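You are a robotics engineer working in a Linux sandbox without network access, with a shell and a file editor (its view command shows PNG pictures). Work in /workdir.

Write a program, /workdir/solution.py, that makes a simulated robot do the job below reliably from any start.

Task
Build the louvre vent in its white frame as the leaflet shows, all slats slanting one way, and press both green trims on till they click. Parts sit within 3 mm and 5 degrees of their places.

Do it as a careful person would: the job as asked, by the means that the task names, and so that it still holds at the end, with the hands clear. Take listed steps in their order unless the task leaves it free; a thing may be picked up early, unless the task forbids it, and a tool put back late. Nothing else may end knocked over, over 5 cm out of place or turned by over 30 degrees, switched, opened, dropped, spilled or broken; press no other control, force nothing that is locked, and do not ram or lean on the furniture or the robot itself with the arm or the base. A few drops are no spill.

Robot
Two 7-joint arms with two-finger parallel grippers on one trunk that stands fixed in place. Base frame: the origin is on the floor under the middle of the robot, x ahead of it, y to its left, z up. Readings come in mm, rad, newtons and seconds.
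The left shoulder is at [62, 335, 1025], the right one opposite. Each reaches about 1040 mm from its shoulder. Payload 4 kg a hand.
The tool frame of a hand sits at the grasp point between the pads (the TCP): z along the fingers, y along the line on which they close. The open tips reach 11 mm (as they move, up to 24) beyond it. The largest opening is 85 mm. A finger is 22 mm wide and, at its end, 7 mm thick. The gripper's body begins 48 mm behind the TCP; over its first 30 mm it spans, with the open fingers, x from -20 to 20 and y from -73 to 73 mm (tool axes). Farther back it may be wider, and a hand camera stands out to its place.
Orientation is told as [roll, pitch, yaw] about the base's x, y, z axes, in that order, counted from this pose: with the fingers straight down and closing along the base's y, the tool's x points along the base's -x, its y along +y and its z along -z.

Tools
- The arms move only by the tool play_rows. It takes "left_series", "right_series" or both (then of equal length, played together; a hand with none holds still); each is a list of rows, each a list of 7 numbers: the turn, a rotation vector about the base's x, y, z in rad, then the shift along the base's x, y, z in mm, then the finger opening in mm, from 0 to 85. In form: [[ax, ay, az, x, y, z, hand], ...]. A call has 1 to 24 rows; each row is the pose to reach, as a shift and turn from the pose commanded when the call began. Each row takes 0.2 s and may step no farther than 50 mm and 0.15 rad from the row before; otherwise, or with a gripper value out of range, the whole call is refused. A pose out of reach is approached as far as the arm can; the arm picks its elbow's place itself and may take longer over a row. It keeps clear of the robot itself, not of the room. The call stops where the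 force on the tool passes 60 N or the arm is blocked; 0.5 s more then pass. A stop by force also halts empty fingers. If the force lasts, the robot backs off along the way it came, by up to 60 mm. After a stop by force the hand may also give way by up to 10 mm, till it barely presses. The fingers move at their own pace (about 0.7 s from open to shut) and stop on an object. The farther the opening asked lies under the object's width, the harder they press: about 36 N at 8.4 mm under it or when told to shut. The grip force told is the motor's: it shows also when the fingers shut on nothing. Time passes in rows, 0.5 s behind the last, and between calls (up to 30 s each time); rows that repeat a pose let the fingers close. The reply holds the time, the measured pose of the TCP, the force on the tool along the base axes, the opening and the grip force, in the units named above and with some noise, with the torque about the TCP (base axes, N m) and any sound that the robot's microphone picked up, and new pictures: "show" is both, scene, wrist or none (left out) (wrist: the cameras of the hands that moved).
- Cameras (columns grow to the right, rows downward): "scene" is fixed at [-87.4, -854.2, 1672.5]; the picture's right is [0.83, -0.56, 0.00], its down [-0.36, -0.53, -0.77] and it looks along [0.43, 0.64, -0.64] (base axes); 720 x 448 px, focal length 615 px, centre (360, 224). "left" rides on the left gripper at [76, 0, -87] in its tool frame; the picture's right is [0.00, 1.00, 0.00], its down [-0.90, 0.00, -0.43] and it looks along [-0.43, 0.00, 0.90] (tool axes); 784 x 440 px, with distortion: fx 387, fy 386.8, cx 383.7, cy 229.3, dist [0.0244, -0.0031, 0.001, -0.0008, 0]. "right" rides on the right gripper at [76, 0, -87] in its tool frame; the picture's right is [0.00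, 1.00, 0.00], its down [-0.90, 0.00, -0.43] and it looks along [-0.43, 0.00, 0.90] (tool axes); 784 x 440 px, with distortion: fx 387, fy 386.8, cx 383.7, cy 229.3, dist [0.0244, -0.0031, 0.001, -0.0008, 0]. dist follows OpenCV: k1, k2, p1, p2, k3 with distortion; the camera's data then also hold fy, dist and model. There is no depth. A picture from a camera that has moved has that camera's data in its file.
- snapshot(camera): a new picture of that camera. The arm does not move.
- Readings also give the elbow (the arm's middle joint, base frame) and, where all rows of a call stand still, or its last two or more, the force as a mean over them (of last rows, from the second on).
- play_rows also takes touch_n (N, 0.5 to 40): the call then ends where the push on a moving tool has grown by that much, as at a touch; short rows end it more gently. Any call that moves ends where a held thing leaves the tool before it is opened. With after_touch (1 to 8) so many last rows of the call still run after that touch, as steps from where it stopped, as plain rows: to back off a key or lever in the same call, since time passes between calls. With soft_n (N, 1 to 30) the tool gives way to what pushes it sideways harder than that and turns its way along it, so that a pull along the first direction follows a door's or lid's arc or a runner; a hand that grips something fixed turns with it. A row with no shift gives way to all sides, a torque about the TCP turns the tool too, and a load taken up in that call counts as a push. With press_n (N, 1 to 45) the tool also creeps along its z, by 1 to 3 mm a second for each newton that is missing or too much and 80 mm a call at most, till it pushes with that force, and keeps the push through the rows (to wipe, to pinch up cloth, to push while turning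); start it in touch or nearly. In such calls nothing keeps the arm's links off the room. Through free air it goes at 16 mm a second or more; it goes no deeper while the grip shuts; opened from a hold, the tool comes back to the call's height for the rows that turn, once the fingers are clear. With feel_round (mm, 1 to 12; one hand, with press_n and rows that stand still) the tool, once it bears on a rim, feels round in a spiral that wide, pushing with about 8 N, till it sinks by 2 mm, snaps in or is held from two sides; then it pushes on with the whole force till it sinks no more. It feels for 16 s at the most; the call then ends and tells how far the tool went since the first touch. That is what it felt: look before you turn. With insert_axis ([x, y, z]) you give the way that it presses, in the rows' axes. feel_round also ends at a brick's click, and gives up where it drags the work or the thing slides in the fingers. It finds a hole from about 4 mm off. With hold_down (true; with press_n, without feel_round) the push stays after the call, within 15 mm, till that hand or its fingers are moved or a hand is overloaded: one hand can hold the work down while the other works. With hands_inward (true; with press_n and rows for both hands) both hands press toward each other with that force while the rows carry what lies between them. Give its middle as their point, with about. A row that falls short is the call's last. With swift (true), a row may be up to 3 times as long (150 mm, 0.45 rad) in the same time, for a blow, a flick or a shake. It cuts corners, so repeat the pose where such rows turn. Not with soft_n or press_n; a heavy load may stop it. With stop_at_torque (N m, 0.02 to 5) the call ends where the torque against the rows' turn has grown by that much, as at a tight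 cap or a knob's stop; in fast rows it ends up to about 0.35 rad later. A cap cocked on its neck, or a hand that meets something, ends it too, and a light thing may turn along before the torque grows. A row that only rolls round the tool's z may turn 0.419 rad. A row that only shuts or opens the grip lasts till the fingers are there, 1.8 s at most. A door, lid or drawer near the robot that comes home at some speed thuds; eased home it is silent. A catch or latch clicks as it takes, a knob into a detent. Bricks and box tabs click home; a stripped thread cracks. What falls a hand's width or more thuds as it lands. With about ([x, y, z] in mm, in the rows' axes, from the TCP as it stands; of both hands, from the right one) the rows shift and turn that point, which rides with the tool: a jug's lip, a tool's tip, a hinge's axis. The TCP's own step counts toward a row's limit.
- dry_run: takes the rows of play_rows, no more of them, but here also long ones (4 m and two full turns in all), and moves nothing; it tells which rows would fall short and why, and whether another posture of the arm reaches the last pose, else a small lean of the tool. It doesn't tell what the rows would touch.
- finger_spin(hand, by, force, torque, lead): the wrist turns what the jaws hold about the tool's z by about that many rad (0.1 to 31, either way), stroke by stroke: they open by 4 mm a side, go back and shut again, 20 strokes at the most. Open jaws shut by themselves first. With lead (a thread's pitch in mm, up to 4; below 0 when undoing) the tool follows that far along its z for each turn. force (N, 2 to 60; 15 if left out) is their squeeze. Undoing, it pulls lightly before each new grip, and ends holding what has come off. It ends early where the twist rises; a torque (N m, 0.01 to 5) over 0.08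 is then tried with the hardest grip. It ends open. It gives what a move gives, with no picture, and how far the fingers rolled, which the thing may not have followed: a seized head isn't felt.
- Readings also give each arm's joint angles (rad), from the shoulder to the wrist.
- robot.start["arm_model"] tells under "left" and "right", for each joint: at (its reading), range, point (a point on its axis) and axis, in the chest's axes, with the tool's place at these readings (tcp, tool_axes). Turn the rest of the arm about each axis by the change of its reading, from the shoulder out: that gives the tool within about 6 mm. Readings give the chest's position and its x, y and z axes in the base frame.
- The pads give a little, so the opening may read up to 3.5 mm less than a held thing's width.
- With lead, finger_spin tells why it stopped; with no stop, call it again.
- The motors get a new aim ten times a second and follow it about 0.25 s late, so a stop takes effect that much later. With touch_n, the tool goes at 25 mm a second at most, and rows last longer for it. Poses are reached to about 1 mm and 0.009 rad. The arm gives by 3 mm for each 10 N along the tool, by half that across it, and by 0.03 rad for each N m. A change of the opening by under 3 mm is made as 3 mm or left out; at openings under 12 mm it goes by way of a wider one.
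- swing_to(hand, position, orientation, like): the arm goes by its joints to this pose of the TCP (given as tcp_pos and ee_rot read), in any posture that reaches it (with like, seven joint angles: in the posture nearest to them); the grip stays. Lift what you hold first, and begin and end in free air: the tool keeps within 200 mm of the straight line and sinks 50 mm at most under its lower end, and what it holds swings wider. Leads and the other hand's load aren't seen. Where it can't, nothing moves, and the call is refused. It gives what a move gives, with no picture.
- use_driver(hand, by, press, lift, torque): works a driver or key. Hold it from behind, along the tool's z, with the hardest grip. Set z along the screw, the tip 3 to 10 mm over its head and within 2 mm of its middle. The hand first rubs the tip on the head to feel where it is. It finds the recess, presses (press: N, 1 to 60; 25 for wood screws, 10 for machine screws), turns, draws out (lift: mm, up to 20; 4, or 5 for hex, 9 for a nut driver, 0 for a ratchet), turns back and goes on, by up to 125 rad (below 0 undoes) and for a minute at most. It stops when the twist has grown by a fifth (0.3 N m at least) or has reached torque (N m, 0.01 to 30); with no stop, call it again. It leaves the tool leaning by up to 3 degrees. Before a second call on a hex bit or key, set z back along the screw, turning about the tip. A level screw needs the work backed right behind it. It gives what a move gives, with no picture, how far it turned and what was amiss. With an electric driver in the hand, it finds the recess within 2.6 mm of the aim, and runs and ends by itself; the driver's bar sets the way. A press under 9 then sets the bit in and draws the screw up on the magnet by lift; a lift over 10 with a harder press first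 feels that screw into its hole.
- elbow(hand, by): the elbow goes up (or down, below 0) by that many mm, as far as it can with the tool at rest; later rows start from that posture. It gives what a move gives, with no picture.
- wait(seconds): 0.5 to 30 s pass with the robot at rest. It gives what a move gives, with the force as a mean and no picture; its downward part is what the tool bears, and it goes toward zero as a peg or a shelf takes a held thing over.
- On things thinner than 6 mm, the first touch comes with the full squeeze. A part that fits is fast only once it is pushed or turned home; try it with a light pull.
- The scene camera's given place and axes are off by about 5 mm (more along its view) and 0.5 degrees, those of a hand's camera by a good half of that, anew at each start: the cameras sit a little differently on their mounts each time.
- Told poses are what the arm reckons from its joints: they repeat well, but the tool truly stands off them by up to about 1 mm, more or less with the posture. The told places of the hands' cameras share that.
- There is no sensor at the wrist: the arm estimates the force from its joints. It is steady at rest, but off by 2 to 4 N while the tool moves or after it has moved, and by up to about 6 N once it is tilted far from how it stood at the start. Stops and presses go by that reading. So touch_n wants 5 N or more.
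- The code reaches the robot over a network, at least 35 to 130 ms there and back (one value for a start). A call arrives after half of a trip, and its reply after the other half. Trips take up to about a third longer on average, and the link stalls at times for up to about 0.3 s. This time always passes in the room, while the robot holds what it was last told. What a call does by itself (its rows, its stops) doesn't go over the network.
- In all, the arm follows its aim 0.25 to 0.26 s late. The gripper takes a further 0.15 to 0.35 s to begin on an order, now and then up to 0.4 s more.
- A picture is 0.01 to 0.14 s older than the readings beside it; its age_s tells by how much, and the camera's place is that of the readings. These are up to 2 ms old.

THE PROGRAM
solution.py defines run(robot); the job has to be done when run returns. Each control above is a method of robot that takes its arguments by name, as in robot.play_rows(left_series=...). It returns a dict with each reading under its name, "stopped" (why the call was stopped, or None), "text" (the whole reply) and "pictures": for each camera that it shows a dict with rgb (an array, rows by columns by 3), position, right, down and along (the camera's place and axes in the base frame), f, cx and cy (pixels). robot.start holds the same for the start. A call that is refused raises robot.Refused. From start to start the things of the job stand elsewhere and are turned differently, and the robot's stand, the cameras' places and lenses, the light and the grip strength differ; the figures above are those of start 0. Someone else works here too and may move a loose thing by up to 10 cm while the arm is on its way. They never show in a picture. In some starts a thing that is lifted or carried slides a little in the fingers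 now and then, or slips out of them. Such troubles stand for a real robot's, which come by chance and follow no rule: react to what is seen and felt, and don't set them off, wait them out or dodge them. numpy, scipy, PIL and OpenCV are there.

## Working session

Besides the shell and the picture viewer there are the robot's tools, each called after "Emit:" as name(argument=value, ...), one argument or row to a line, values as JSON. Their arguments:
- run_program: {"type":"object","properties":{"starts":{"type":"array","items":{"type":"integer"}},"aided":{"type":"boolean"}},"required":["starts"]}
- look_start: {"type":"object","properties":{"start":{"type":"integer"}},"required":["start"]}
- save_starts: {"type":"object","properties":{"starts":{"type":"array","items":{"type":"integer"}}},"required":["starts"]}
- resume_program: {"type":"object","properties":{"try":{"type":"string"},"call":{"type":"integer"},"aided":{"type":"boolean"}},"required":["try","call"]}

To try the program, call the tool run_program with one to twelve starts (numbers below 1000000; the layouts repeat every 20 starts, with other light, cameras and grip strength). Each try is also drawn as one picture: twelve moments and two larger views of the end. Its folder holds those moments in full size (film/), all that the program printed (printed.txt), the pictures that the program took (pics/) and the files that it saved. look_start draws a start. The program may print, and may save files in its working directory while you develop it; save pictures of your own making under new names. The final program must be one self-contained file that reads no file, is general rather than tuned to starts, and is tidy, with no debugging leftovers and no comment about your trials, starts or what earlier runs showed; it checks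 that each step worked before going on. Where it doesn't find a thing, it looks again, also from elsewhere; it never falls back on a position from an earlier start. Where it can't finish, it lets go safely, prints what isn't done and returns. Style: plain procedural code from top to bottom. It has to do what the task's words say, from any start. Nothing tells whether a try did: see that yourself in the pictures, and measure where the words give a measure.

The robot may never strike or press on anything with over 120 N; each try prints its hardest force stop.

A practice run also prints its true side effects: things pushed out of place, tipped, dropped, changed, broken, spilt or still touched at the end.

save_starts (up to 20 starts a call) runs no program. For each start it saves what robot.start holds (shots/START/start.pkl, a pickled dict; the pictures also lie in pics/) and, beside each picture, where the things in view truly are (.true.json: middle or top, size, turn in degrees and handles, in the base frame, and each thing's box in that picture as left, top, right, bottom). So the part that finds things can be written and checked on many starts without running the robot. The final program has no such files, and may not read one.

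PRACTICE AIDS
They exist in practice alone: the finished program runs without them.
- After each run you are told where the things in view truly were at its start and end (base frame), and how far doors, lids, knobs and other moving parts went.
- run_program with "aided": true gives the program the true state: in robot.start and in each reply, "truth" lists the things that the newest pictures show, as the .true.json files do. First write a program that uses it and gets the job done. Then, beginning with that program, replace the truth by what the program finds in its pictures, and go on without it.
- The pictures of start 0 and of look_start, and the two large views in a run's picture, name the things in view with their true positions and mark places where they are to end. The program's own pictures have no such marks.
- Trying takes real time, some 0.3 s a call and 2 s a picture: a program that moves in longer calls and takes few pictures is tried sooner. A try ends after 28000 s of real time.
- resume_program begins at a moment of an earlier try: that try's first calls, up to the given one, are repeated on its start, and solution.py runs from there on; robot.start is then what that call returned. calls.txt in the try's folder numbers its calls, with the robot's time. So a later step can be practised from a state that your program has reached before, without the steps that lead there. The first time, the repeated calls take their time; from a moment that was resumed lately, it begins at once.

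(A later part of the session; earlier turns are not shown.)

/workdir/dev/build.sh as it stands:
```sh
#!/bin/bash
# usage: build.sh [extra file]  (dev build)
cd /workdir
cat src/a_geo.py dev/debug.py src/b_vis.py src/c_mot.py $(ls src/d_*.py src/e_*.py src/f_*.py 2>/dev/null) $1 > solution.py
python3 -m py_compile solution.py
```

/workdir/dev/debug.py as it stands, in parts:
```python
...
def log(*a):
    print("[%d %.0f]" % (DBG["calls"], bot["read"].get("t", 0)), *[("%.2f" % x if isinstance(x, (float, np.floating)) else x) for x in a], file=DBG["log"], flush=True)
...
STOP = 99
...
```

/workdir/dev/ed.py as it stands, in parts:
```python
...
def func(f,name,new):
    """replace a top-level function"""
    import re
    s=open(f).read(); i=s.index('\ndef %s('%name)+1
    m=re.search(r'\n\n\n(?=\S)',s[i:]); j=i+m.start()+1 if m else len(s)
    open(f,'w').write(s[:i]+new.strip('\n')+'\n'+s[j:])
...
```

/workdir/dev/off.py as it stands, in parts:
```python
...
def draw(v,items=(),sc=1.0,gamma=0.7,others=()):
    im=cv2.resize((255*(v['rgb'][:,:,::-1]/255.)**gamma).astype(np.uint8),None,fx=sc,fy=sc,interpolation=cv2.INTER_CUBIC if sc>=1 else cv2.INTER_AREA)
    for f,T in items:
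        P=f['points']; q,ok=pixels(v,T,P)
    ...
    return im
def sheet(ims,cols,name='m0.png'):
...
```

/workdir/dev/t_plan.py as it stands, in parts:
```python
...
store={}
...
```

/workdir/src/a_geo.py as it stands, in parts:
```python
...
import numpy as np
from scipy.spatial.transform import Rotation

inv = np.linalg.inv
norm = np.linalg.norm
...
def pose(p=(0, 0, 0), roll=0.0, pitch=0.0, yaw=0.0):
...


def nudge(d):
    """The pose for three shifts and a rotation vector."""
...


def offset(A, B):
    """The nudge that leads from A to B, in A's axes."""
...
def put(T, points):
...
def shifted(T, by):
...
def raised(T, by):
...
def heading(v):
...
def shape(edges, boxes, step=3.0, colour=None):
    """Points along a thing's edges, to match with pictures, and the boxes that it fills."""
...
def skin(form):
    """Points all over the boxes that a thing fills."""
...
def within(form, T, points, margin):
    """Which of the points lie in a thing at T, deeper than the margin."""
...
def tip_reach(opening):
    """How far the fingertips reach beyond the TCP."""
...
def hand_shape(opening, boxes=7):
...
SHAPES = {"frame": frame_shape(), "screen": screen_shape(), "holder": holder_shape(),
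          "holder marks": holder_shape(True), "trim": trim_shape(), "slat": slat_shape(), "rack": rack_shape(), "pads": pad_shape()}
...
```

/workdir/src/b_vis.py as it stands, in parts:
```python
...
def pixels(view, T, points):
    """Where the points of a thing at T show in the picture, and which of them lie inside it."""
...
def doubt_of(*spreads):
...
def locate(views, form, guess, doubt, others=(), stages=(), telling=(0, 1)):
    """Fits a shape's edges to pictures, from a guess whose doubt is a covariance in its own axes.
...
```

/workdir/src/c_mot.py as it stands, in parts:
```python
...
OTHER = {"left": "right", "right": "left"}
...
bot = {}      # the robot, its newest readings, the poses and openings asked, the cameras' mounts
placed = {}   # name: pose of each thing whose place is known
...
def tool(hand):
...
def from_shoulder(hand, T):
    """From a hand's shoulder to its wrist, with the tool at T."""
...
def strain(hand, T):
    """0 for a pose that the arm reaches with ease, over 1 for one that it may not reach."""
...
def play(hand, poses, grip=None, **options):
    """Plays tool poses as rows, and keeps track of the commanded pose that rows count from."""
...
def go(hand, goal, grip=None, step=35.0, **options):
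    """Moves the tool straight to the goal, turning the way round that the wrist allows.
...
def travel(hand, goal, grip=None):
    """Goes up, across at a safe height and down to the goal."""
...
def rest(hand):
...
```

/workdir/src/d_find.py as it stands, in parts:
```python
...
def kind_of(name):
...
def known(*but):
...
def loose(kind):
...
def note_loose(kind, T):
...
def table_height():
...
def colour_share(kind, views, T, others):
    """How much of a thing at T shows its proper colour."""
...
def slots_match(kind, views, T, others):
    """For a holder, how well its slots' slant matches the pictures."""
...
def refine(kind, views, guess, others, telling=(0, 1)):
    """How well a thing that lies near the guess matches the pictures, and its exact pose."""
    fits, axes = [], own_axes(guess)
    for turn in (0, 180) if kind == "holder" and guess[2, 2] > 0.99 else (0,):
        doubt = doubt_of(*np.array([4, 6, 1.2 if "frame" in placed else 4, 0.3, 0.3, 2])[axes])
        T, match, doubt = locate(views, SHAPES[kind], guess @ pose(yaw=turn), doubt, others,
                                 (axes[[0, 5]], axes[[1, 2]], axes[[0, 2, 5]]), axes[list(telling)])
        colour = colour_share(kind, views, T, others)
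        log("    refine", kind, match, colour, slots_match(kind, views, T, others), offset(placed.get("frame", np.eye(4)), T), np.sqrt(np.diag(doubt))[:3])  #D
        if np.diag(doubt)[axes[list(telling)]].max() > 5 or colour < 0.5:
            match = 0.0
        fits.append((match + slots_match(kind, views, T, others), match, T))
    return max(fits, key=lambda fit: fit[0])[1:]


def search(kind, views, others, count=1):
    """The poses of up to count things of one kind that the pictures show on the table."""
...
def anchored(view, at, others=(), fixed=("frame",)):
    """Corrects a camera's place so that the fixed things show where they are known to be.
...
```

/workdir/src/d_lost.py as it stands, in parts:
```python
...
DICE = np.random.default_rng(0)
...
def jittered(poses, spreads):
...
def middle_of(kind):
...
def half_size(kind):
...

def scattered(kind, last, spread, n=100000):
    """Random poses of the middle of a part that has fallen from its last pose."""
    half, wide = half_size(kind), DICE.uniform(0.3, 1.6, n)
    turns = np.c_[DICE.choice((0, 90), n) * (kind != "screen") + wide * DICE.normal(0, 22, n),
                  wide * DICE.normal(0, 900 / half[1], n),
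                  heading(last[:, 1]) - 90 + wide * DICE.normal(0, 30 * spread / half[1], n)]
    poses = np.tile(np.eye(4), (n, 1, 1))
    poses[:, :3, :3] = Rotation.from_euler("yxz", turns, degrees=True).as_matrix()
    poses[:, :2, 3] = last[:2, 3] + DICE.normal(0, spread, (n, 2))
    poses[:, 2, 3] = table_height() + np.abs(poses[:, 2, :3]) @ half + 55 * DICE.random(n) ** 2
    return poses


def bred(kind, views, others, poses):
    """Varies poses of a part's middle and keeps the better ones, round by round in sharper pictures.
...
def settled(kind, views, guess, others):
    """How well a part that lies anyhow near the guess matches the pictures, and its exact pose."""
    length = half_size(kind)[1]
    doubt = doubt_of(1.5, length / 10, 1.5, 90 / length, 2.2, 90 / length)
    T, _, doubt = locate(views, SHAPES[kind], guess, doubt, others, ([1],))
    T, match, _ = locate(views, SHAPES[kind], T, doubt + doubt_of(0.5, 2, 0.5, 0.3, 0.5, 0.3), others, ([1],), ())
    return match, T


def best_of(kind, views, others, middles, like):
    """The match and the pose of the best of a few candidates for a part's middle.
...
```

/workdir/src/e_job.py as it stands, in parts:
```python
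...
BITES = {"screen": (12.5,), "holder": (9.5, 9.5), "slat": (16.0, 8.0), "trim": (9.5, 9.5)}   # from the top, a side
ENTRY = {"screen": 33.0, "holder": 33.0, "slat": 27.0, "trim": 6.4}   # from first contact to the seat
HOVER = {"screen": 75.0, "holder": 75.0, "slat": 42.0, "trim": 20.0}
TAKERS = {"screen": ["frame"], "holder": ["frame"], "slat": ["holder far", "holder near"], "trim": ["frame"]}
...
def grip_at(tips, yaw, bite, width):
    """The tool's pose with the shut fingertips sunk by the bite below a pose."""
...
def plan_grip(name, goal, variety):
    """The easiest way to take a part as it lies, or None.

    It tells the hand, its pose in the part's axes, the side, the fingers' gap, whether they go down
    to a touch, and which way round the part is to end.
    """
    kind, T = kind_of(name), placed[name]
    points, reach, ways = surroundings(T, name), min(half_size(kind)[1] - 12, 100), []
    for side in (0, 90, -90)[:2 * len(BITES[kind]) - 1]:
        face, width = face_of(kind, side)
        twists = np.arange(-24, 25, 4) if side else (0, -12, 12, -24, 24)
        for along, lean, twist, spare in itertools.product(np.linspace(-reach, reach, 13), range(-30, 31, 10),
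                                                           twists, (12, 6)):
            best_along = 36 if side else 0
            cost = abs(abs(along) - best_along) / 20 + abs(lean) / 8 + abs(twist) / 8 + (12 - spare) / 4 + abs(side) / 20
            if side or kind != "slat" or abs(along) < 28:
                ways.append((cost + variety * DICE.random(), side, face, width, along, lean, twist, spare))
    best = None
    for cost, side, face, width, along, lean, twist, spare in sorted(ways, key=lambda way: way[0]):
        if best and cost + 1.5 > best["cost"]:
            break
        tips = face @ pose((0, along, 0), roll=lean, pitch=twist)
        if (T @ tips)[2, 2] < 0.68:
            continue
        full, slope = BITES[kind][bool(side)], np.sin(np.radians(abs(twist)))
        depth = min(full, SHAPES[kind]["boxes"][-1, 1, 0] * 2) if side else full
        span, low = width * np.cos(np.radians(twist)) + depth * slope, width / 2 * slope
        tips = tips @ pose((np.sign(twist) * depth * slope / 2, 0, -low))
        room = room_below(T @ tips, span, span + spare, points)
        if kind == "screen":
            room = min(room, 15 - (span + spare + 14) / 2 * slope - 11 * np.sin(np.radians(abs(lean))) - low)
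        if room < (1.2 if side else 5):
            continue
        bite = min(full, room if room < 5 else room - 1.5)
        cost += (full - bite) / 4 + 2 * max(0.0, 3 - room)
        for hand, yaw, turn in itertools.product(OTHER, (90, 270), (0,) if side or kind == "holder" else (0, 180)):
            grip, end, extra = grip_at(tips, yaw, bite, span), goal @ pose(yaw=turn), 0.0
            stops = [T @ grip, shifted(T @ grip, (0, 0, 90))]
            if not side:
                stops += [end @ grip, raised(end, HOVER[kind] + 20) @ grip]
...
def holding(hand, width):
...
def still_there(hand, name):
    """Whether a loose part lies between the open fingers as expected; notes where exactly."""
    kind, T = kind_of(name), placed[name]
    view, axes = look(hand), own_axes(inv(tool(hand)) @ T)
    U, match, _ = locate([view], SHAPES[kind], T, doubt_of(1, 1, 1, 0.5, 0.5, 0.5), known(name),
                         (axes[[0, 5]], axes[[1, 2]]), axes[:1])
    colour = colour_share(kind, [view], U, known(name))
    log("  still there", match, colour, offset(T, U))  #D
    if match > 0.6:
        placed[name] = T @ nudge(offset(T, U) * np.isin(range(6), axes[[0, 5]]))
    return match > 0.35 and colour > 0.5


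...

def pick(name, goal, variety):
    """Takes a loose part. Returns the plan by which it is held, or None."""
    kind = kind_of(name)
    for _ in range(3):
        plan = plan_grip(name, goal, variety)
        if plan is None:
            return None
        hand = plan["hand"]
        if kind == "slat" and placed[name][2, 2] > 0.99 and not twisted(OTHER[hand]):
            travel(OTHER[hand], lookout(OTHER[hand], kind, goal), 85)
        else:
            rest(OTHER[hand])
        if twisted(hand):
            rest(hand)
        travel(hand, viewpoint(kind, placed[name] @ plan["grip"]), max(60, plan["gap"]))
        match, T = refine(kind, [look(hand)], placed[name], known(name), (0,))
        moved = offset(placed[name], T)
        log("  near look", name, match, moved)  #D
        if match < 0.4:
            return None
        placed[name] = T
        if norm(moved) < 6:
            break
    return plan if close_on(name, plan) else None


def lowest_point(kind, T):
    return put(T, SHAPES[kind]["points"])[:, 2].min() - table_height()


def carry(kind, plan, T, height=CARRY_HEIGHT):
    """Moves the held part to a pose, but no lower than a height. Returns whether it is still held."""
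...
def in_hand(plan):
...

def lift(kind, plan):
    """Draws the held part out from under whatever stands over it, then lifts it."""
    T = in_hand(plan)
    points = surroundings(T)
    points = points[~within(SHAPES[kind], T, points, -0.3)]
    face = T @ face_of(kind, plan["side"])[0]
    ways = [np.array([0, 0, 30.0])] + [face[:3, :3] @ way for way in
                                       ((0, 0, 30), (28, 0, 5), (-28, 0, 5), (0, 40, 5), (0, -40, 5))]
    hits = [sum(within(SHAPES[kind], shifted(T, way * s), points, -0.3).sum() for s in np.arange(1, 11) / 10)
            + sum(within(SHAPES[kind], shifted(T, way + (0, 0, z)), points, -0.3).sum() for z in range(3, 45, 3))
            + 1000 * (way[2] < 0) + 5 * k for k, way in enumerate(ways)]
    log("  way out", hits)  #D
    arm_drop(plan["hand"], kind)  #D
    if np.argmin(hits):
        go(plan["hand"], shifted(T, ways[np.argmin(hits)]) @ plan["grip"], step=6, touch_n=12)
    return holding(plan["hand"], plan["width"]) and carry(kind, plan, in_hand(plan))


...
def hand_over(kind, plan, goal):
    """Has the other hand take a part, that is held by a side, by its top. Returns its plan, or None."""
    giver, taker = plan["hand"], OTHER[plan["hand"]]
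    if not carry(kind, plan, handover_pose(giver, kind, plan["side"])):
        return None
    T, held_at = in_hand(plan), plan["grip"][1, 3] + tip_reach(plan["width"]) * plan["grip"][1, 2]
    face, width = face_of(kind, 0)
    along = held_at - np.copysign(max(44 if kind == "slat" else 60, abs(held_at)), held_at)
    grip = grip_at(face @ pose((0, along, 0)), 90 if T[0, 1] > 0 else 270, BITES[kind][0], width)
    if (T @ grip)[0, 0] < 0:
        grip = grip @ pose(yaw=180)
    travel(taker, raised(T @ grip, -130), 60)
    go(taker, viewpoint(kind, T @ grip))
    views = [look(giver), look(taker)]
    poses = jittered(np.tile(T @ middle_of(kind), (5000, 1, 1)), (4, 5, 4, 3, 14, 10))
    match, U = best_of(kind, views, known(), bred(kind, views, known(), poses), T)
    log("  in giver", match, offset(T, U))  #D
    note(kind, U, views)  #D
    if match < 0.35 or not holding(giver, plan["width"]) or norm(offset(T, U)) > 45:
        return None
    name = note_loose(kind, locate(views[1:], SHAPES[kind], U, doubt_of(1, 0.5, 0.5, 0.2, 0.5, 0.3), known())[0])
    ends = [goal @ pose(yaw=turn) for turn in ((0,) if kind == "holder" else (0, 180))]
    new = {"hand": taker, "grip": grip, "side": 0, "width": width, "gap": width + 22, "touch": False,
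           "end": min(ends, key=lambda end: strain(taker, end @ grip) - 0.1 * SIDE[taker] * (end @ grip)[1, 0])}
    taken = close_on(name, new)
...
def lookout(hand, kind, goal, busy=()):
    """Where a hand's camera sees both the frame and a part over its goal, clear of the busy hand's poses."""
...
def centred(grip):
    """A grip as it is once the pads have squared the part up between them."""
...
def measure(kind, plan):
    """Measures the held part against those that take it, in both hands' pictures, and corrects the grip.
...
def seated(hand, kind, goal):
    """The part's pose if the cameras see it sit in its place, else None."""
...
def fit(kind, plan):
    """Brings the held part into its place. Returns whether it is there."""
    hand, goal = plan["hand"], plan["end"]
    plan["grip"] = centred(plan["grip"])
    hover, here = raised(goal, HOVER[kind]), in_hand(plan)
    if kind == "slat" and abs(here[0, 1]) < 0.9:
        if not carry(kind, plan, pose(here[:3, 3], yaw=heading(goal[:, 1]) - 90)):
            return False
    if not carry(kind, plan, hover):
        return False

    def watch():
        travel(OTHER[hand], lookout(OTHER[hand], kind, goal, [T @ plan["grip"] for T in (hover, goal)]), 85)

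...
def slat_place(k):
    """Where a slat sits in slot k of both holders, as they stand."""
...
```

View /workdir/m0.png

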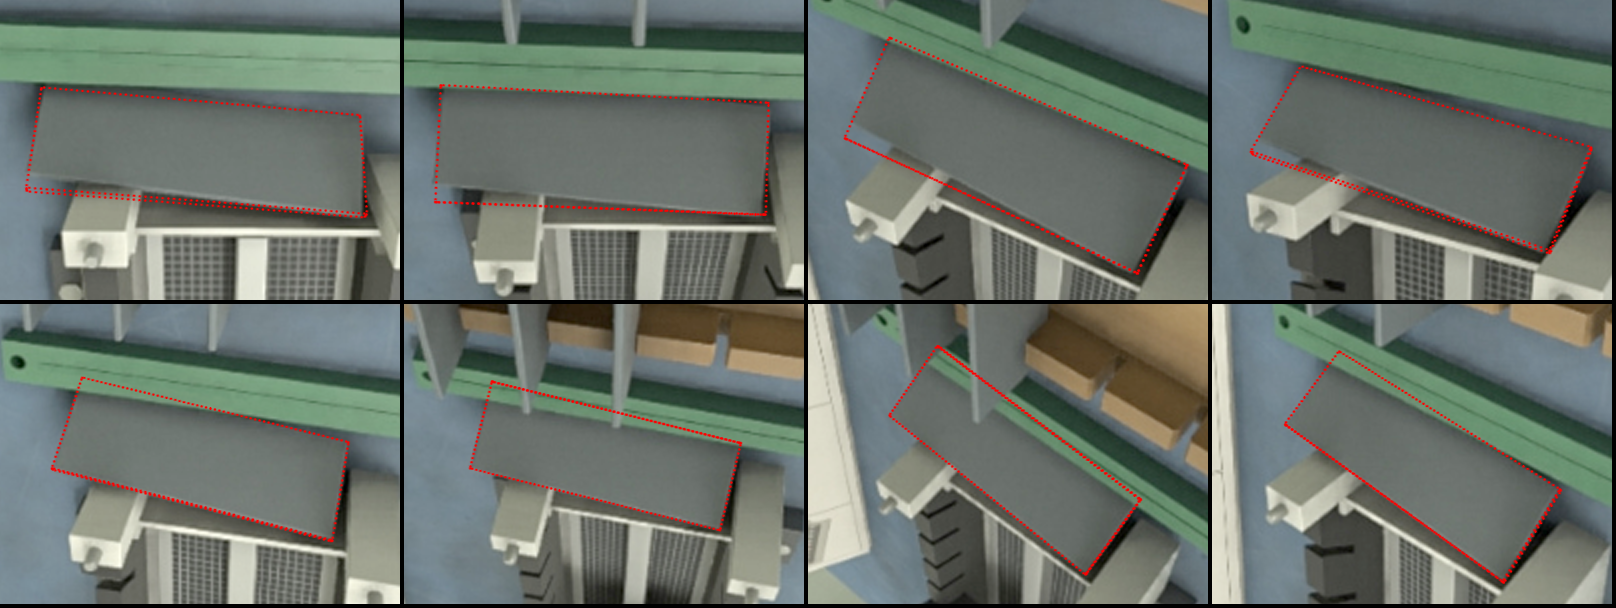

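```bash
cd /workdir && cp -r src src_022 && python3 - <<'E'
from dev.ed import *
func(l,'best_of','''
def best_of(kind, views, others, middles, like, resting=True):
    """The match and the pose of the best of a few candidates for a part's middle.

    Of the ways round that look alike, it takes the one nearest to a given pose.
    """
    solid = np.concatenate([put(T, skin(form)) for form, T in others])
    flips, fits = [pose(), pose(pitch=180), pose(yaw=180), pose(roll=180)], []

    def judge(guess):
        match, T = settled(kind, views, guess, others)
        colour = colour_share(kind, views, T, others)
        clash = within(SHAPES[kind], T, solid, 1.0 if kind == "slat" else 2.5).sum()
        borne = lowest_point(kind, T) < 3 or within(SHAPES[kind], T, solid, -3).any()
        log("    fallen", kind, match, slots_match(kind, views, T, others), colour, clash, borne, offset(placed["frame"], T))  #D
        match *= (colour > 0.5 and clash < 100) * (0.4 if resting and not borne else 1)
        fits.append((match + colour + slots_match(kind, views, T, others), match, T))

    for middle in middles:
        guesses = sorted((middle @ flip @ inv(middle_of(kind)) for flip in flips),
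                         key=lambda T: -3 * T[:3, 2] @ like[:3, 2] - T[:3, 1] @ like[:3, 1])
        for guess in guesses[:4 if kind == "holder" else 1]:
            judge(guess)
    for _ in range(40):
        _, match, T = max(fits, key=lambda fit: fit[0])
        if not 0.25 < match < 0.75:
            break
        swing = 400 / half_size(kind)[1]
        judge(jittered((T @ middle_of(kind))[None], (6, 2, 4, swing, 15, swing))[0] @ inv(middle_of(kind)))
    return match, T
''')
sub(l,'''    return match, T


def look_round''','''    return max(fits, key=lambda fit: fit[0])[1:]


def look_round''')
sub(e,'bred(kind, views, known(), poses), T)\n    log("  in giver"','bred(kind, views, known(), poses), T, resting=False)\n    log("  in giver"')
E
cat > dev/t_lean.py <<'E'
from dev.off import *
import dev.off as O
O.log=lambda *a: None
run='021_start1'
for n in [70,74,78,86,90,94,98,102,106,114,118,126,131,139]:
    f=L('runs/%s/f%03d.pkl'%(run,n)); vs=[]
    for i,P in f['views']:
        v=V(run,i); v['pose']=P; vs.append(v)
    placed.clear(); placed.update(vs[0]['placed']); t=time.time()
    m,T=best_of('slat',vs,known(),[f['T']@middle_of('slat')],pose())
    print(n,'%.2f'%m,offset(placed['frame'],T@middle_of('slat')),T[2,:3],'%.1f'%(time.time()-t))
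E
python3 -m dev.t_lean
```

```text
70 0.50 [  16.71 -159.44    6.39  -55.7    55.83   71.36] [-0.95 -0.05  0.3 ] 10.1
74 0.72 [  20.16 -171.91   21.88  -40.29   46.38   74.48] [-0.84 -0.    0.55] 11.3
78 0.79 [  20.61 -167.63   17.74  -23.74   27.74   79.88] [-0.55  0.01  0.83] 4.4
86 0.77 [  20.59 -167.55   17.66  -24.02   27.94   79.65] [-0.56  0.    0.83] 10.8
90 0.75 [  20.77 -167.4    17.56  -24.18   28.52   80.34] [-0.56  0.01  0.83] 4.7
94 0.78 [  20.63 -167.59   17.72  -23.51   27.51   80.01] [-0.55  0.01  0.84] 4.2
98 0.72 [  20.37 -170.52   20.23  -36.38   42.04   76.34] [-0.78  0.    0.63] 11.5
102 0.65 [  19.75 -170.03   19.64  -34.51   38.01   74.84] [-0.74 -0.03  0.68] 11.2
106 0.80 [  20.34 -167.55   17.71  -23.3    27.38   80.21] [-0.54  0.01  0.84] 2.0
114 0.81 [  20.64 -167.56   17.73  -23.15   27.13   80.17] [-0.54  0.01  0.84] 3.7
118 0.78 [  20.45 -167.52   17.66  -24.34   28.05   79.19] [-0.56 -0.    0.83] 1.4
126 0.22 [ 192.29 -151.51   59.22    1.29   22.11   -4.77] [-0.38  0.01  0.93] 0.3
131 0.23 [ 197.22 -143.98   54.65    1.77   36.37   -4.88] [-0.59  0.    0.8 ] 0.3
139 0.22 [ 199.44 -152.3    58.73    0.71   21.73   -4.36] [-0.37 -0.    0.93] 0.3
```

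```bash
cd /workdir && python3 - <<'E'
from dev.ed import *
sub(l,'0.25 < match < 0.75','0.25 < match < 0.85')
sub(e,'''def lowest_point(kind, T):
    return put(T, SHAPES[kind]["points"])[:, 2].min() - table_height()


''','')
sub(l,'''def scattered(''','''def lowest_point(kind, T):
    return put(T, SHAPES[kind]["points"])[:, 2].min() - table_height()


def scattered(''')
# still_there
sub(e,'''    U, match, _ = locate([view], SHAPES[kind], T, doubt_of(1, 1, 1, 0.5, 0.5, 0.5), known(name),
                         (axes[[0, 5]], axes[[1, 2]]), axes[:1])''','''    U, match, _ = locate([view], dict(SHAPES[kind], colour=None), T, doubt_of(1, 1, 1, 0.5, 0.5, 0.5), known(name),
                         (axes[[0, 5]], axes[[1, 2]]), axes[:1])''')
sub(e,'return match > 0.35 and colour > 0.5','return match > 0.6 or (match > 0.35 and colour > 0.5)')
E
grep -h "still there" runs/0{17,18,20,21}*/log.txt | awk '{m=$5;c=$6; k=(m>0.6?"hi":(m>0.35?"mid":"lo")) " " (c>0.5?"col":"nocol"); n[k]++} END{for(k in n) print k,n[k]}'; grep  "still there" runs/0{17,18,20,21}*/log.txt | awk '$6<=0.5 || $5<=0.35' | cut -c1-130
```

```text
lo col 2
mid nocol 3
lo nocol 4
hi nocol 1
hi col 712
mid col 9
runs/018_start13/log.txt:[15 49]   still there 0.74 0.04 [-0.17  0.    0.41  0.02  0.24 -0.47]
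runs/020_start11/log.txt:[16 59]   still there 0.25 0.18 [-0.13  0.   -0.09  0.03 -0.01 -0.18]
runs/021_start1/log.txt:[381 885]   still there 0.07 0.90 [-0.66  0.14 -1.51 -0.1  -0.06 -0.01]
runs/021_start1/log.txt:[400 934]   still there 0.12 0.97 [-0.07  0.44 -1.48 -0.43  0.01 -0.  ]
runs/021_start10/log.txt:[66 170]   still there 0.37 0.09 [-0.04 -0.11 -0.04 -0.02  0.06  0.11]
runs/021_start10/log.txt:[86 233]   still there 0.37 0.09 [-0.13  0.13  0.21 -0.    0.07  0.09]
runs/021_start10/log.txt:[104 280]   still there 0.30 0.07 [-0.43 -0.07  0.11  0.01  0.05  0.04]
runs/021_start10/log.txt:[136 378]   still there 0.35 0.10 [-0.16 -0.26  0.09  0.01  0.08  0.04]
runs/021_start10/log.txt:[154 426]   still there 0.33 0.09 [-0.37 -0.08  0.28  0.02  0.05  0.08]
runs/021_start10/log.txt:[172 476]   still there 0.38 0.11 [-0.4   0.09 -0.03 -0.    0.04  0.09]
```

```bash
cd /workdir && cat > dev/t_st.py <<'E'
from dev.off import *
import dev.off as O
ims=[]
for run,calls in (('021_start10',(66,86,104,136,154,172)),('020_start11',(16,)),('018_start13',(15,))):
    for p in sorted(glob.glob('runs/%s/v*.pkl'%run)):
        n=int(p[-7:-4]); v=V(run,n)
        if v['call'] in calls:
            placed.clear(); placed.update(v['placed']); bot['read']=v['read']; O.look=lambda h: v
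            name=min([k for k in placed if 'loose' in k],key=lambda k:norm((placed[k]-v['tool'])[:3,3]))
            r,g,b=np.log(v['image']+6).transpose(2,0,1)
            print(run,n,name,np.percentile(b-r,[50,90,95,99,99.8]),end=''); print(still_there(v['hand'],name)); ims.append(draw(v,[(SHAPES[kind_of(name)],placed[name])],0.5))
sheet(ims,4)
E
python3 -m dev.t_st
```

```text
021_start10 23 holder loose 0 [-0.14  0.08  0.16  0.21  0.25]  still there 0.84 0.10 [ 0.07 -0.13  0.01 -0.03  0.04  0.18]
True
021_start10 30 holder loose 0 [-0.15  0.09  0.16  0.21  0.25]  still there 0.85 0.10 [-0.02  0.08  0.24 -0.02  0.03  0.18]
True
021_start10 37 holder loose 0 [-0.14  0.08  0.16  0.21  0.25]  still there 0.84 0.09 [-0.34 -0.13  0.12  0.02  0.02  0.13]
True
021_start10 49 holder loose 0 [-0.14  0.08  0.16  0.21  0.25]  still there 0.84 0.12 [-0.03 -0.28  0.12  0.02  0.04  0.14]
True
021_start10 56 holder loose 0 [-0.15  0.08  0.16  0.22  0.25]  still there 0.83 0.10 [-0.26 -0.09  0.3   0.01  0.02  0.14]
True
021_start10 63 holder loose 0 [-0.15  0.09  0.16  0.22  0.25]  still there 0.83 0.13 [-0.26  0.09 -0.   -0.01  0.01  0.18]
True
020_start11 6 screen loose 0 [0.11 0.34 0.36 0.39 0.41]  still there 0.24 0.18 [-0.14  0.   -0.07  0.03 -0.01 -0.18]
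False
018_start13 6 screen loose 0 [0.02 0.32 0.33 0.35 0.36]  still there 0.74 0.04 [-0.17  0.    0.41  0.02  0.24 -0.47]
True
```

View /workdir/m0.png

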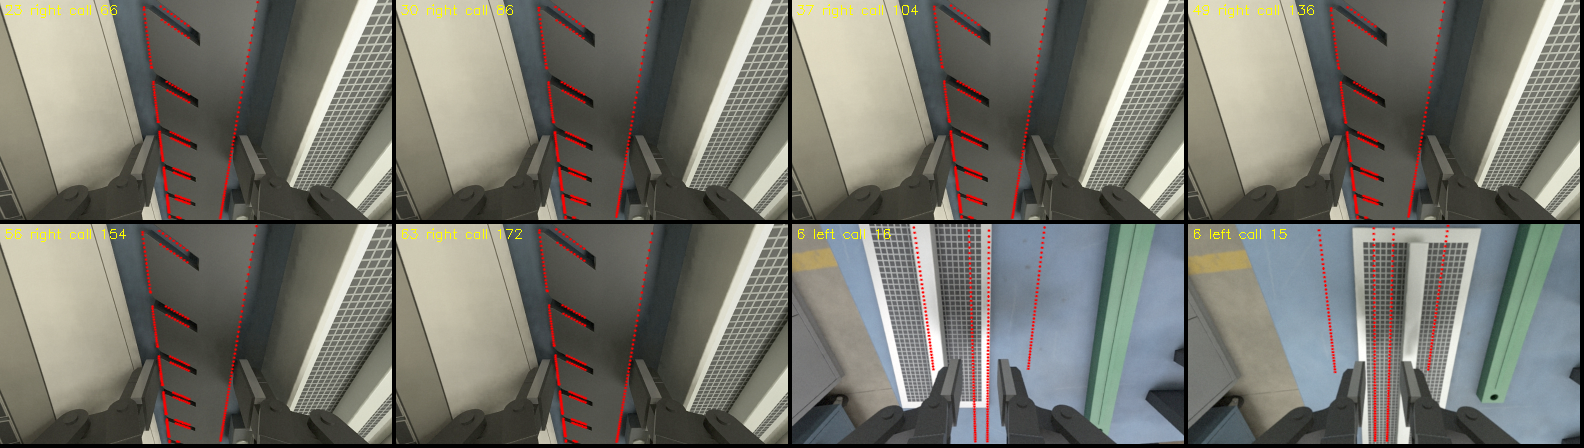

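```bash
cd /workdir && python3 - <<'E'
from dev.ed import *
sub(e,'return match > 0.6 or (match > 0.35 and colour > 0.5)','return (match > 0.35 and colour > 0.5) or (match > 0.7 and kind != "screen")   # a mesh has edges everywhere')
sub(e,'''    if match > 0.6:
        placed[name] = T @ nudge(offset(T, U) * np.isin(range(6), axes[[0, 5]]))''','''    if match > 0.6:
        placed[name] = T @ nudge(offset(T, U) * np.isin(range(6), axes[[0, 5]]))''')
func(e,'fit','''
def enter(kind, plan, radius):
    """Lowers the held part into its place, circling by a radius where it first meets the others."""
    hand, goal, grip = plan["hand"], plan["end"], plan["grip"]
    mouth = goal @ pose((-0.6 * np.sign(goal[2, 0]) * (kind == "slat"), 0, ENTRY[kind]))   # a slot's chamfer side
    circles = [mouth @ pose((radius * np.cos(t), radius * np.sin(t), 1.5 - 0.24 * t)) @ grip
               for t in np.linspace(0, 8 * np.pi, 24)]
    if not go(hand, raised(mouth, 3.5) @ grip, step=4, touch_n=12):
        return
    log("  before", offset(goal, in_hand(plan)), bot["read"][hand + "_force"])  #D
    if radius == 0 or not play(hand, circles, touch_n=15)["stopped"]:
        go(hand, raised(goal, -2) @ grip, step=5, touch_n=7)


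def fit(kind, plan):
    """Brings the held part into its place. Returns whether it is there."""
    hand, goal = plan["hand"], plan["end"]
    plan["grip"] = taken = centred(plan["grip"])
    hover, here = raised(goal, HOVER[kind]), in_hand(plan)
    if kind == "slat" and abs(here[0, 1]) < 0.9:
        if not carry(kind, plan, pose(here[:3, 3], yaw=heading(goal[:, 1]) - 90)):
            return False
    if not carry(kind, plan, hover):
        return False

    def watch():
        travel(OTHER[hand], lookout(OTHER[hand], kind, goal, [T @ plan["grip"] for T in (hover, goal)]), 85)

    for attempt in range(4):
        if not go(hand, hover @ plan["grip"], step=15):
            return False
        watch()
        if not holding(hand, plan["width"]):
            return False
        if not measure(kind, plan):
            continue
        log("  slid", offset(taken, plan["grip"]))  #D
        if norm(offset(taken, plan["grip"])[3:]) > 10 or fingertips(plan)[2] < fingertips(dict(plan, grip=taken))[2] - 3:
            log("  JAM")  #D
            break
        watch()
        enter(kind, plan, CIRCLE[kind] * (attempt > 0 or kind != "slat"))
        log("  after", offset(goal, in_hand(plan)), bot["read"][hand + "_force"])  #D
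        if not holding(hand, plan["width"]):
            return False
        if offset(goal, in_hand(plan))[2] < 2.5 and seated(hand, kind, goal) is not None:
            return True
        log("  MISS", kind)  #D
    go(hand, hover @ plan["grip"], step=15)
    return False
''')
sub(e,'''HOVER = {''','''CIRCLE = {"screen": 1.8, "holder": 1.8, "slat": 1.0, "trim": 1.2}   # the radius by which it feels its way in
HOVER = {''')
sub(e,'''def lift(kind, plan):''','''def fingertips(plan):
    """Where the fingers end, in the held part's axes."""
    return put(plan["grip"], (0, 0, tip_reach(plan["width"])))


def lift(kind, plan):''')
sub(e,'''T, held_at = in_hand(plan), plan["grip"][1, 3] + tip_reach(plan["width"]) * plan["grip"][1, 2]''','''T, held_at = in_hand(plan), fingertips(plan)[1]''')
sub(e,'''        if norm(offset(taken, plan["grip"])[3:]) > 10 or fingertips(plan)[2] < fingertips(dict(plan, grip=taken))[2] - 3:''','''        if norm(offset(taken, plan["grip"])[3:]) > 10 or fingertips(plan)[2] < tips[2] - 3:''')
sub(e,'''    hover, here = raised(goal, HOVER[kind]), in_hand(plan)
''','''    hover, here, tips = raised(goal, HOVER[kind]), in_hand(plan), fingertips(plan)
''')
E
grep -h "  held" runs/0{17,18,20}*/log.txt | sed 's/\[ */[/g; s/ *\]/]/g' | python3 -c "
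import sys,re,numpy as np
np.set_printoptions(precision=1,suppress=True,linewidth=200)
R={}
for l in sys.stdin:
    k=l.split()[3]; a=re.findall(r'\[([^\]]*)\]',l)
    if len(a)>2: R.setdefault(k,[]).append([float(x) for x in a[1].split()])
for k,v in R.items():
    v=np.abs(np.array(v)); print(k,len(v),np.percentile(v,90,axis=0),v.max(0))
"
```

```text
screen 31 [0.1 2.7 1.3 4.1 0.2 0.1] [ 0.2 17.3  5.6 12.1  0.4  0.2]
holder 210 [0.1 4.2 1.3 6.1 0.2 0.2] [ 0.3  9.9 15.8 11.7  0.5  0.7]
slat 271 [0.2 0.9 1.7 0.4 0.3 0.1] [0.2 2.7 5.4 0.7 0.6 0.1]
trim 28 [0.2 1.1 1.1 0.4 0.1 0.1] [0.2 3.2 1.5 0.6 0.1 0.2]
```

```bash
cd /workdir && python3 - <<'E'
from dev.ed import *
sub(e,'[3:]) > 10 or fingertips','[3:]) > 15 or fingertips')
sub(e,'''        twists = np.arange(-24, 25, 4) if side else (0, -12, 12, -24, 24)
        for along, lean, twist, spare in itertools.product(np.linspace(-reach, reach, 13), range(-30, 31, 10),
                                                           twists, (12, 6)):
            best_along = 36 if side else 0
            cost = abs(abs(along) - best_along) / 20 + abs(lean) / 8 + abs(twist) / 8 + (12 - spare) / 4 + abs(side) / 20
            if side or kind != "slat" or abs(along) < 28:
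                ways.append((cost + variety * DICE.random(), side, face, width, along, lean, twist, spare))
    best = None
    for cost, side, face, width, along, lean, twist, spare in sorted(ways, key=lambda way: way[0]):''','''        twists, bite = range(-24, 25, 4) if side else range(-36, 37, 9), BITES[kind][bool(side)]
        for along, lean, twist, (spare, full) in itertools.product(np.linspace(-reach, reach, 13), range(-30, 31, 10),
                                                                   twists, ((12, bite), (6, bite), (5, 6.5))):
            cost = abs(abs(along) - 36 * bool(side)) / 20 + abs(side) / 20
            cost += (abs(lean) + abs(twist)) / 8 + (12 - spare + bite - full) / 4 + variety * DICE.random()
            if side or kind != "slat" or abs(along) < 28:
                ways.append((cost, side, face, width, along, lean, twist, spare, full))
    best = None
    for cost, side, face, width, along, lean, twist, spare, full in sorted(ways, key=lambda way: way[0]):''')
sub(e,'''        full, slope = BITES[kind][bool(side)], np.sin(np.radians(abs(twist)))
''','''        slope = np.sin(np.radians(abs(twist)))
''')
sub(e,'room < (1.2 if side else 5)','room < (0.8 if side else 5)')
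E
cat >> dev/t_plan.py <<'E'
for run,ns in (('021_start1',(82,110)),('021_start3',None)):
    if ns is None:
        calls=[int(l.split()[0][1:]) for l in open('runs/%s/log.txt'%run) if 'plan' in l and 'None' in l][:2]
        ns=[int(p[-7:-4]) for p in sorted(glob.glob('runs/%s/f*.pkl'%run)) if V(run,L(p)['views'][-1][0])['call'] in calls]
    for n in ns:
        f=L('runs/%s/f%03d.pkl'%(run,n)); v=V(run,n); placed.clear(); placed.update(v['placed']); bot['read']=v['read']
        name=note_loose('slat',f['T']); t=time.time(); print(run,n,offset(placed['frame'],f['T']@middle_of('slat')),f['T'][2,:3],end=' '); plan_grip(name,slat_place(4),0); print(time.time()-t)
E
python3 -m dev.t_plan 2>&1 | sed 's/np.float64//; s/array//; s/  */ /g' | cut -c1-170
```

```text
0 51 0.69 [ 0.83 -0.55 0. ] plan slat loose 0 ((8.9), 'left', 90, ([-16.17, 0. , 0. , 12. , 13.52, 8. , 93.38]))
0 58 0.66 [-0.94 0.01 0.33] plan slat loose 0 ((7.6), 'left', -90, ([ 24.25, 0. , 0. , 12. , 12.31, 8. , 210.93]))
0 65 0.76 [-0.73 0. 0.68] plan slat loose 0 ((3.8), 'right', 0, ([ 0. , 0. , 0. , 12. , 43.19, 16. , 180.27]))
0 72 0.73 [-0.97 -0.22 0.13] plan slat loose 0 ((11.7), 'right', -90, ([ 32.33, 0. , 0. , 12. , 12.14, 8. , 142.42]))
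0 79 0.87 [-0. 0. 1.] plan trim loose 0 ((6.2), 'left', 0, ([-66.67, 0. , 0. , 12. , 11.37, 9.5 , 191.06]))
1 51 0.86 [ 0.01 -0.01 1. ] plan slat loose 0 ((2.4), 'right', 0, ([ 0. , 0. , 0. , 12. , 39.86, 16. , 90.27]))
1 58 0.84 [-0.99 0.09 -0.11] plan slat loose 0 ((12.2), 'left', -90, ([ 16.17, 0. , -12. , 6. , 3.53, 3.53, 211.36]))
1 65 0.75 [ 1. -0.01 0.01] plan slat loose 0 ((10.1), 'left', 90, ([ 48.5 , -10. , 0. , 12. , 3.99, 3.99, 105.67]))
1 72 0.82 [ 0.01 -0.01 1. ] plan slat loose 0 ((2.7), 'right', 0, ([ 0. , 0. , 0. , 12. , 40.4 , 16. , 90.02]))
1 81 0.94 [-0.01 0. 1. ] plan trim loose 1 ((4.6), 'left', 0, ([ 33.33, 0. , 0. , 12. , 11.74, 9.5 , 178.78]))
10 8 0.96 [-0.14 -0.04 0.99] plan screen loose 0 ((3.2), 'left', 0, ([ 0. , 0. , 0. , 12. , 15. , 12.5 , 165.38]))
10 15 0.00 [-1. -0. -0.1] plan holder loose 0 None
10 22 0.00 [-0.12 0. -0.99] plan holder loose 0 None
12 35 0.69 [0.91 0. 0.41] plan slat loose 0 None
12 42 0.67 [-1. -0.01 -0. ] plan slat loose 0 ((12.2), 'right', -90, ([-32.33, 0. , 0. , 12. , 4.93, 4.93, 89.62]))
12 49 0.75 [-0.93 -0.05 0.36] plan slat loose 0 ((12.2), 'right', 0, ([ -8.08, 0. , -27. , 6. , 5.4 , 3.9 , 177.77]))
12 56 0.72 [ 1. -0.01 0.01] plan slat loose 0 ((12.4), 'right', 90, ([ 32.33, 0. , 0. , 12. , 4.65, 4.65, 111.67]))
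12 64 0.08 [-0.99 -0.02 0.14] plan trim loose 0 ((6.8), 'left', -90, ([-33.33, 0. , 0. , 12. , 11.63, 9.5 , 264.35]))
16 8 0.84 [-0.39 -0. 0.92] plan screen loose 0 ((7.4), 'right', 0, ([ 0. , 20. , 0. , 12. , 11.24, 9.74, 236.46]))
16 15 0.66 [-0.98 0.16 0.14] plan holder loose 0 ((8.2), 'left', -90, ([-16.67, 0. , 0. , 12. , 10.4 , 8.9 , 264.41]))
16 22 0.90 [-1. 0. -0.01] plan holder loose 0 ((6.8), 'right', -90, ([33.33, 0. , 0. , 12. , 11.71, 9.5 , 88.78]))
2 54 0.77 [-0.94 0.08 0.32] plan slat loose 0 None
2 61 0.61 [ 0.99 -0.03 0.14] plan slat loose 0 None
2 68 0.78 [-1. 0. 0.02] plan slat loose 0 ((7.2), 'left', -90, ([-32.33, 0. , 0. , 12. , 42.89, 8. , 180.04]))
2 75 0.70 [0.94 0.06 0.33] plan slat loose 0 None
2 82 0.95 [-0.02 -0. 1. ] plan trim loose 0 ((2.7), 'left', 0, ([ 0. , 0. , 0. , 12. , 11.53, 9.5 , 180.21]))
3 64 0.69 [ 0.97 -0.23 0.04] plan slat loose 0 ((9.1), 'left', 90, ([-16.17, 0. , 0. , 12. , 7.44, 5.94, 99.65]))
3 71 0.89 [0.96 0. 0.29] plan slat loose 0 ((7.4), 'right', 0, ([ -8.08, 0. , 27. , 12. , 20.15, 16. , 261.67]))
3 78 0.83 [ 0.97 -0.2 0.16] plan slat loose 0 ((8.4), 'right', 0, ([ 0. , 0. , 36. , 12. , 23.85, 16. , 263.41]))
3 85 0.64 [-0.99 -0.02 0.12] plan slat loose 0 None
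3 94 0.95 [0. 0. 1.] plan trim loose 0 ((3.5), 'left', 0, ([-16.67, 0. , 0. , 12. , 11.71, 9.5 , 181.76]))
4 8 0.86 [-0.06 0.13 0.99] plan screen loose 0 ((2.3), 'left', 0, ([ 0. , 0. , 0. , 12. , 15. , 12.5 , 244.29]))
4 15 0.85 [ 1. 0. -0.01] plan holder loose 0 ((15.8), 'right', 90, ([100. , 0. , 8. , 5. , 2.7 , 2.7 , 266.61]))
4 22 0.87 [-1. 0. -0.01] plan holder loose 0 ((6.9), 'right', -90, ([ 33.33, 0. , 0. , 12. , 11.65, 9.5 , 269.88]))
021_start1 82 [ 20.37 -167.82 17.85 -24.2 28.57 79.89] [-0.56 0.01 0.83] plan slat loose 0 None
1.4250407218933105
021_start1 110 [ 20.33 -167.41 17.47 -25.49 29.78 78.98] [-0.59 0. 0.81] plan slat loose 0 None
1.578181266784668
021_start3 68 [-122.59 -234.19 19.85 56.22 56.18 -77.13] [-0.95 -0. 0.3 ] plan slat loose 0 None
2.3449723720550537
021_start3 76 [-122.56 -234.21 19.92 56.33 55.84 -77.19] [-0.95 0. 0.31] plan slat loose 0 None
2.3049333095550537
```

```bash
cd /workdir && python3 - <<'E'
from dev.off import *
import dev.off as O
O.log=lambda *a:None
cache=L('dev/found.pkl'); ims=[]
def crop(v,T):
    im=draw(v,[(SHAPES['slat'],T)],1.3)
    q=pixels(v,T,np.array([[0,0,21.]]))[0][0]*1.3
    x,y=int(np.clip(q[0]-200,0,im.shape[1]-400)),int(np.clip(q[1]-150,0,im.shape[0]-300))
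    return im[y:y+300,x:x+400]
for r,n in (('12',35),('2',54),('2',61),('2',75),('3',85)):
    for p,(k,m,T) in cache.items():
        if p.split('/')[1]=='019_start'+r and L(p)['ids'][0]==n:
            for i in L(p)['ids'][::2]:
                v=V('019_start'+r,i); placed.clear(); placed.update(v['placed']); v=anchored(v,placed['frame'])[0]; ims.append(crop(v,T))
            print(r,n,offset(placed['frame'],T@middle_of('slat')),T[2,:3])
f=L('runs/021_start3/f068.pkl')
for i,P in f['views'][::2]:
    v=V('021_start3',i); v['pose']=P; ims.append(crop(v,f['T']))
sheet(ims,4)
E
```

```text
12 35 [   2.82 -186.18    9.09   50.81  -51.63   78.16] [0.91 0.   0.41]
2 54 [  16.51 -210.51   11.    -46.27   61.77   71.5 ] [-0.94  0.08  0.32]
2 61 [ -48.22 -230.71   14.3    62.73  -64.21   74.16] [ 0.99 -0.03  0.14]
2 75 [ -16.67 -224.19   13.93  -47.25  -60.11  -71.81] [0.94 0.06 0.33]
3 85 [  17.89 -181.91   11.58   62.99   65.35  -72.76] [-0.99 -0.02  0.12]
```

View /workdir/m0.png

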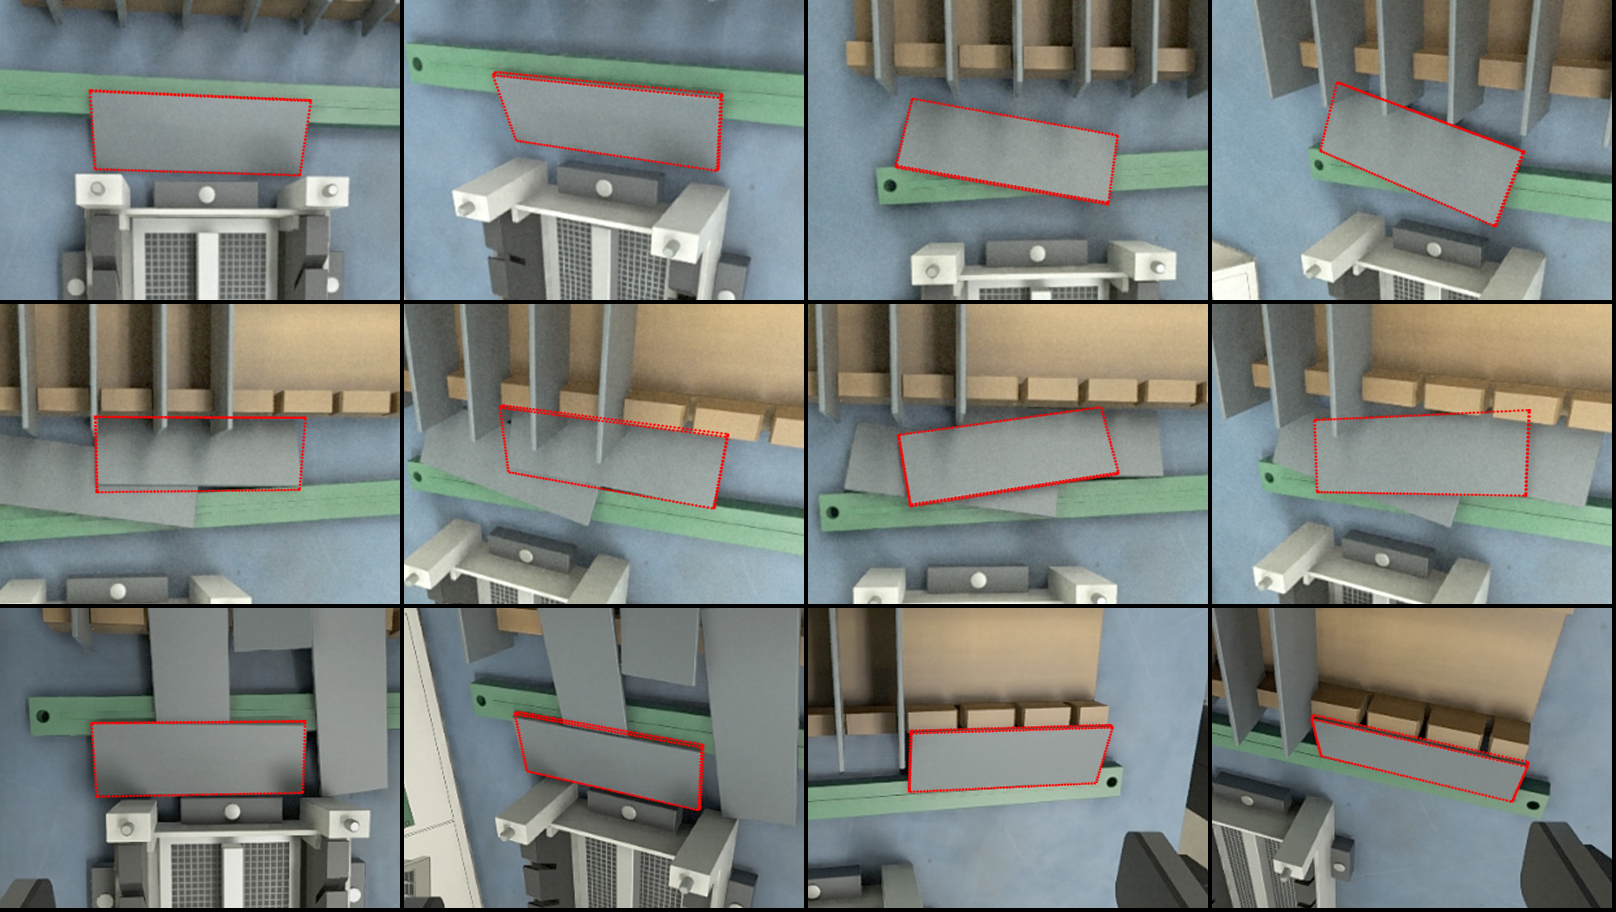

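```bash
cd /workdir && cat dev/res.py && python3 - <<'E'
from dev.ed import *
sub(a,'from scipy.spatial.transform','from scipy.spatial import cKDTree\nfrom scipy.spatial.transform')
sub(e,'''def pick(name, goal, variety):''','''def wipe_free(name):
    """Presses the shut fingertips on a part that no grip reaches, and wipes it toward free room."""
    kind, T = kind_of(name), placed[name]
    body, middle = put(T, skin(SHAPES[kind])), (T @ middle_of(kind))[:3, 3]
    top = np.r_[middle[:2], body[norm((body - middle)[:, :2], axis=1) < 8, 2].max()]
    touches = [(hand, grip_at(pose(top, yaw=heading(T[:, 1])), yaw, 0, 0)) for hand in OTHER for yaw in (90, 270)]
    hand, touch = min(touches, key=lambda way: 300 * strain(*way) + norm(from_shoulder(*way)))
    points = np.concatenate([put(at, skin(form)) for form, at in known(name, *loose("trim"))])
    nearest, fingers, ways = cKDTree(points), hand_shape(0, 5), []
    for turn, length in itertools.product(range(0, 360, 30), (25, 50, 90, 140)):
        way = put(pose(yaw=heading(T[:, 1]) + turn), (length, 0, 0))
        hits = sum(within(form, shifted(at, way * s + (0, 0, 1)), points, 0.3).sum()
                   for form, at in ((SHAPES[kind], T), (fingers, touch)) for s in np.linspace(0, 1, 12))
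        room = np.minimum(nearest.query(body[::5] + way)[0], 25).mean()
        if top[0] + way[0] > placed["frame"][0, 3] - 220:
            ways.append((hits / 20 - room + length / 50 + 2 * DICE.random(), way))
    way = min(ways, key=lambda way: way[0], default=(0, np.array([50.0, 0, 0])))[1]
    log("  DRAG", hand, way, min(w[0] for w in ways))  #D
    rest(OTHER[hand])
    if travel(hand, shifted(touch, (0, 0, 70)), 0) and go(hand, shifted(touch, (0, 0, 5)), touch_n=8):
        go(hand, shifted(touch, (0, 0, -8)), step=1, touch_n=5)
        start = bot["aim"][hand]
        play(hand, [shifted(start, way * s) for s in np.linspace(0, 1, 20)], press_n=5, soft_n=12)
        log("  dragged", (tool(hand) - touch)[:3, 3], bot["read"][hand + "_force"])  #D
        bot["aim"][hand] = tool(hand)
        placed[name] = shifted(T, (tool(hand) - touch)[:3, 3] * (1, 1, 0))
    go(hand, shifted(bot["aim"][hand], (0, 0, 70)))


def pick(name, goal, variety):''')
sub(e,'''        if plan is None:
            return None
        hand = plan["hand"]
        if kind == "slat" and placed''','''        if plan is None:
            wipe_free(name)
            return None
        hand = plan["hand"]
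        if kind == "slat" and placed''')
E
cat > dev/res2.py <<'E'
# resume build from a view: res2.py RUN VIEW KIND x y yaw [STOP]
import sys,pickle,subprocess
from dev.off import *
run,n,kind=sys.argv[1],int(sys.argv[2]),sys.argv[3]
v=V(run,n); bot['read']=v['read']
st={'placed':v['placed'],'mount':v['mount'],'aim':{h:tool(h) for h in OTHER},'grip':{h:85 for h in OTHER},'calls':v['call']}
x,y,yaw=map(float,sys.argv[4:7])
last=v['placed']['frame']@pose((x,y,0),yaw=yaw)
open('dev/x_res.py','w').write('\nRESUME = %r\nSTOP = %s\nmislaid.append((%r, np.array(%r)))\n'%(pickle.dumps(st),sys.argv[7] if len(sys.argv)>7 else 99,kind,last.tolist()))
subprocess.run(['dev/build.sh','dev/x_res.py']); print('call',v['call'],[k for k in v['placed'] if 'loose' not in k])
E
python3 -m dev.res2 021_start1 82 slat 20 -168 90 8; sed -n '236,242p' runs/021_start1/calls.txt | cut -c1-150
```

```text
# res.py RUN STEP [STOP]: builds a solution that resumes there
import sys,glob,pickle,subprocess
d=glob.glob('/workdir/runs/'+sys.argv[1]+'*')[0]
b=open('%s/c_%s.pkl'%(d,sys.argv[2]),'rb').read()
open('/workdir/dev/x.py','w').write('RESUME=%r\nSTOP=%s\n'%(b,sys.argv[3] if len(sys.argv)>3 else 99))
subprocess.run(['/workdir/dev/build.sh','dev/x.py']); print(d.split('/')[-1],'call',pickle.loads(b)['calls'])
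call 235 ['frame', 'rack', 'screen', 'holder far', 'holder near', 'slat 1', 'slat 2', 'slat 3', 'slat 4']
236 492.7 s play_rows
237 493.7 s play_rows
238 496.0 s play_rows
239 496.8 s play_rows
240 499.0 s play_rows
241 499.8 s play_rows
242 514.3 s play_rows
```

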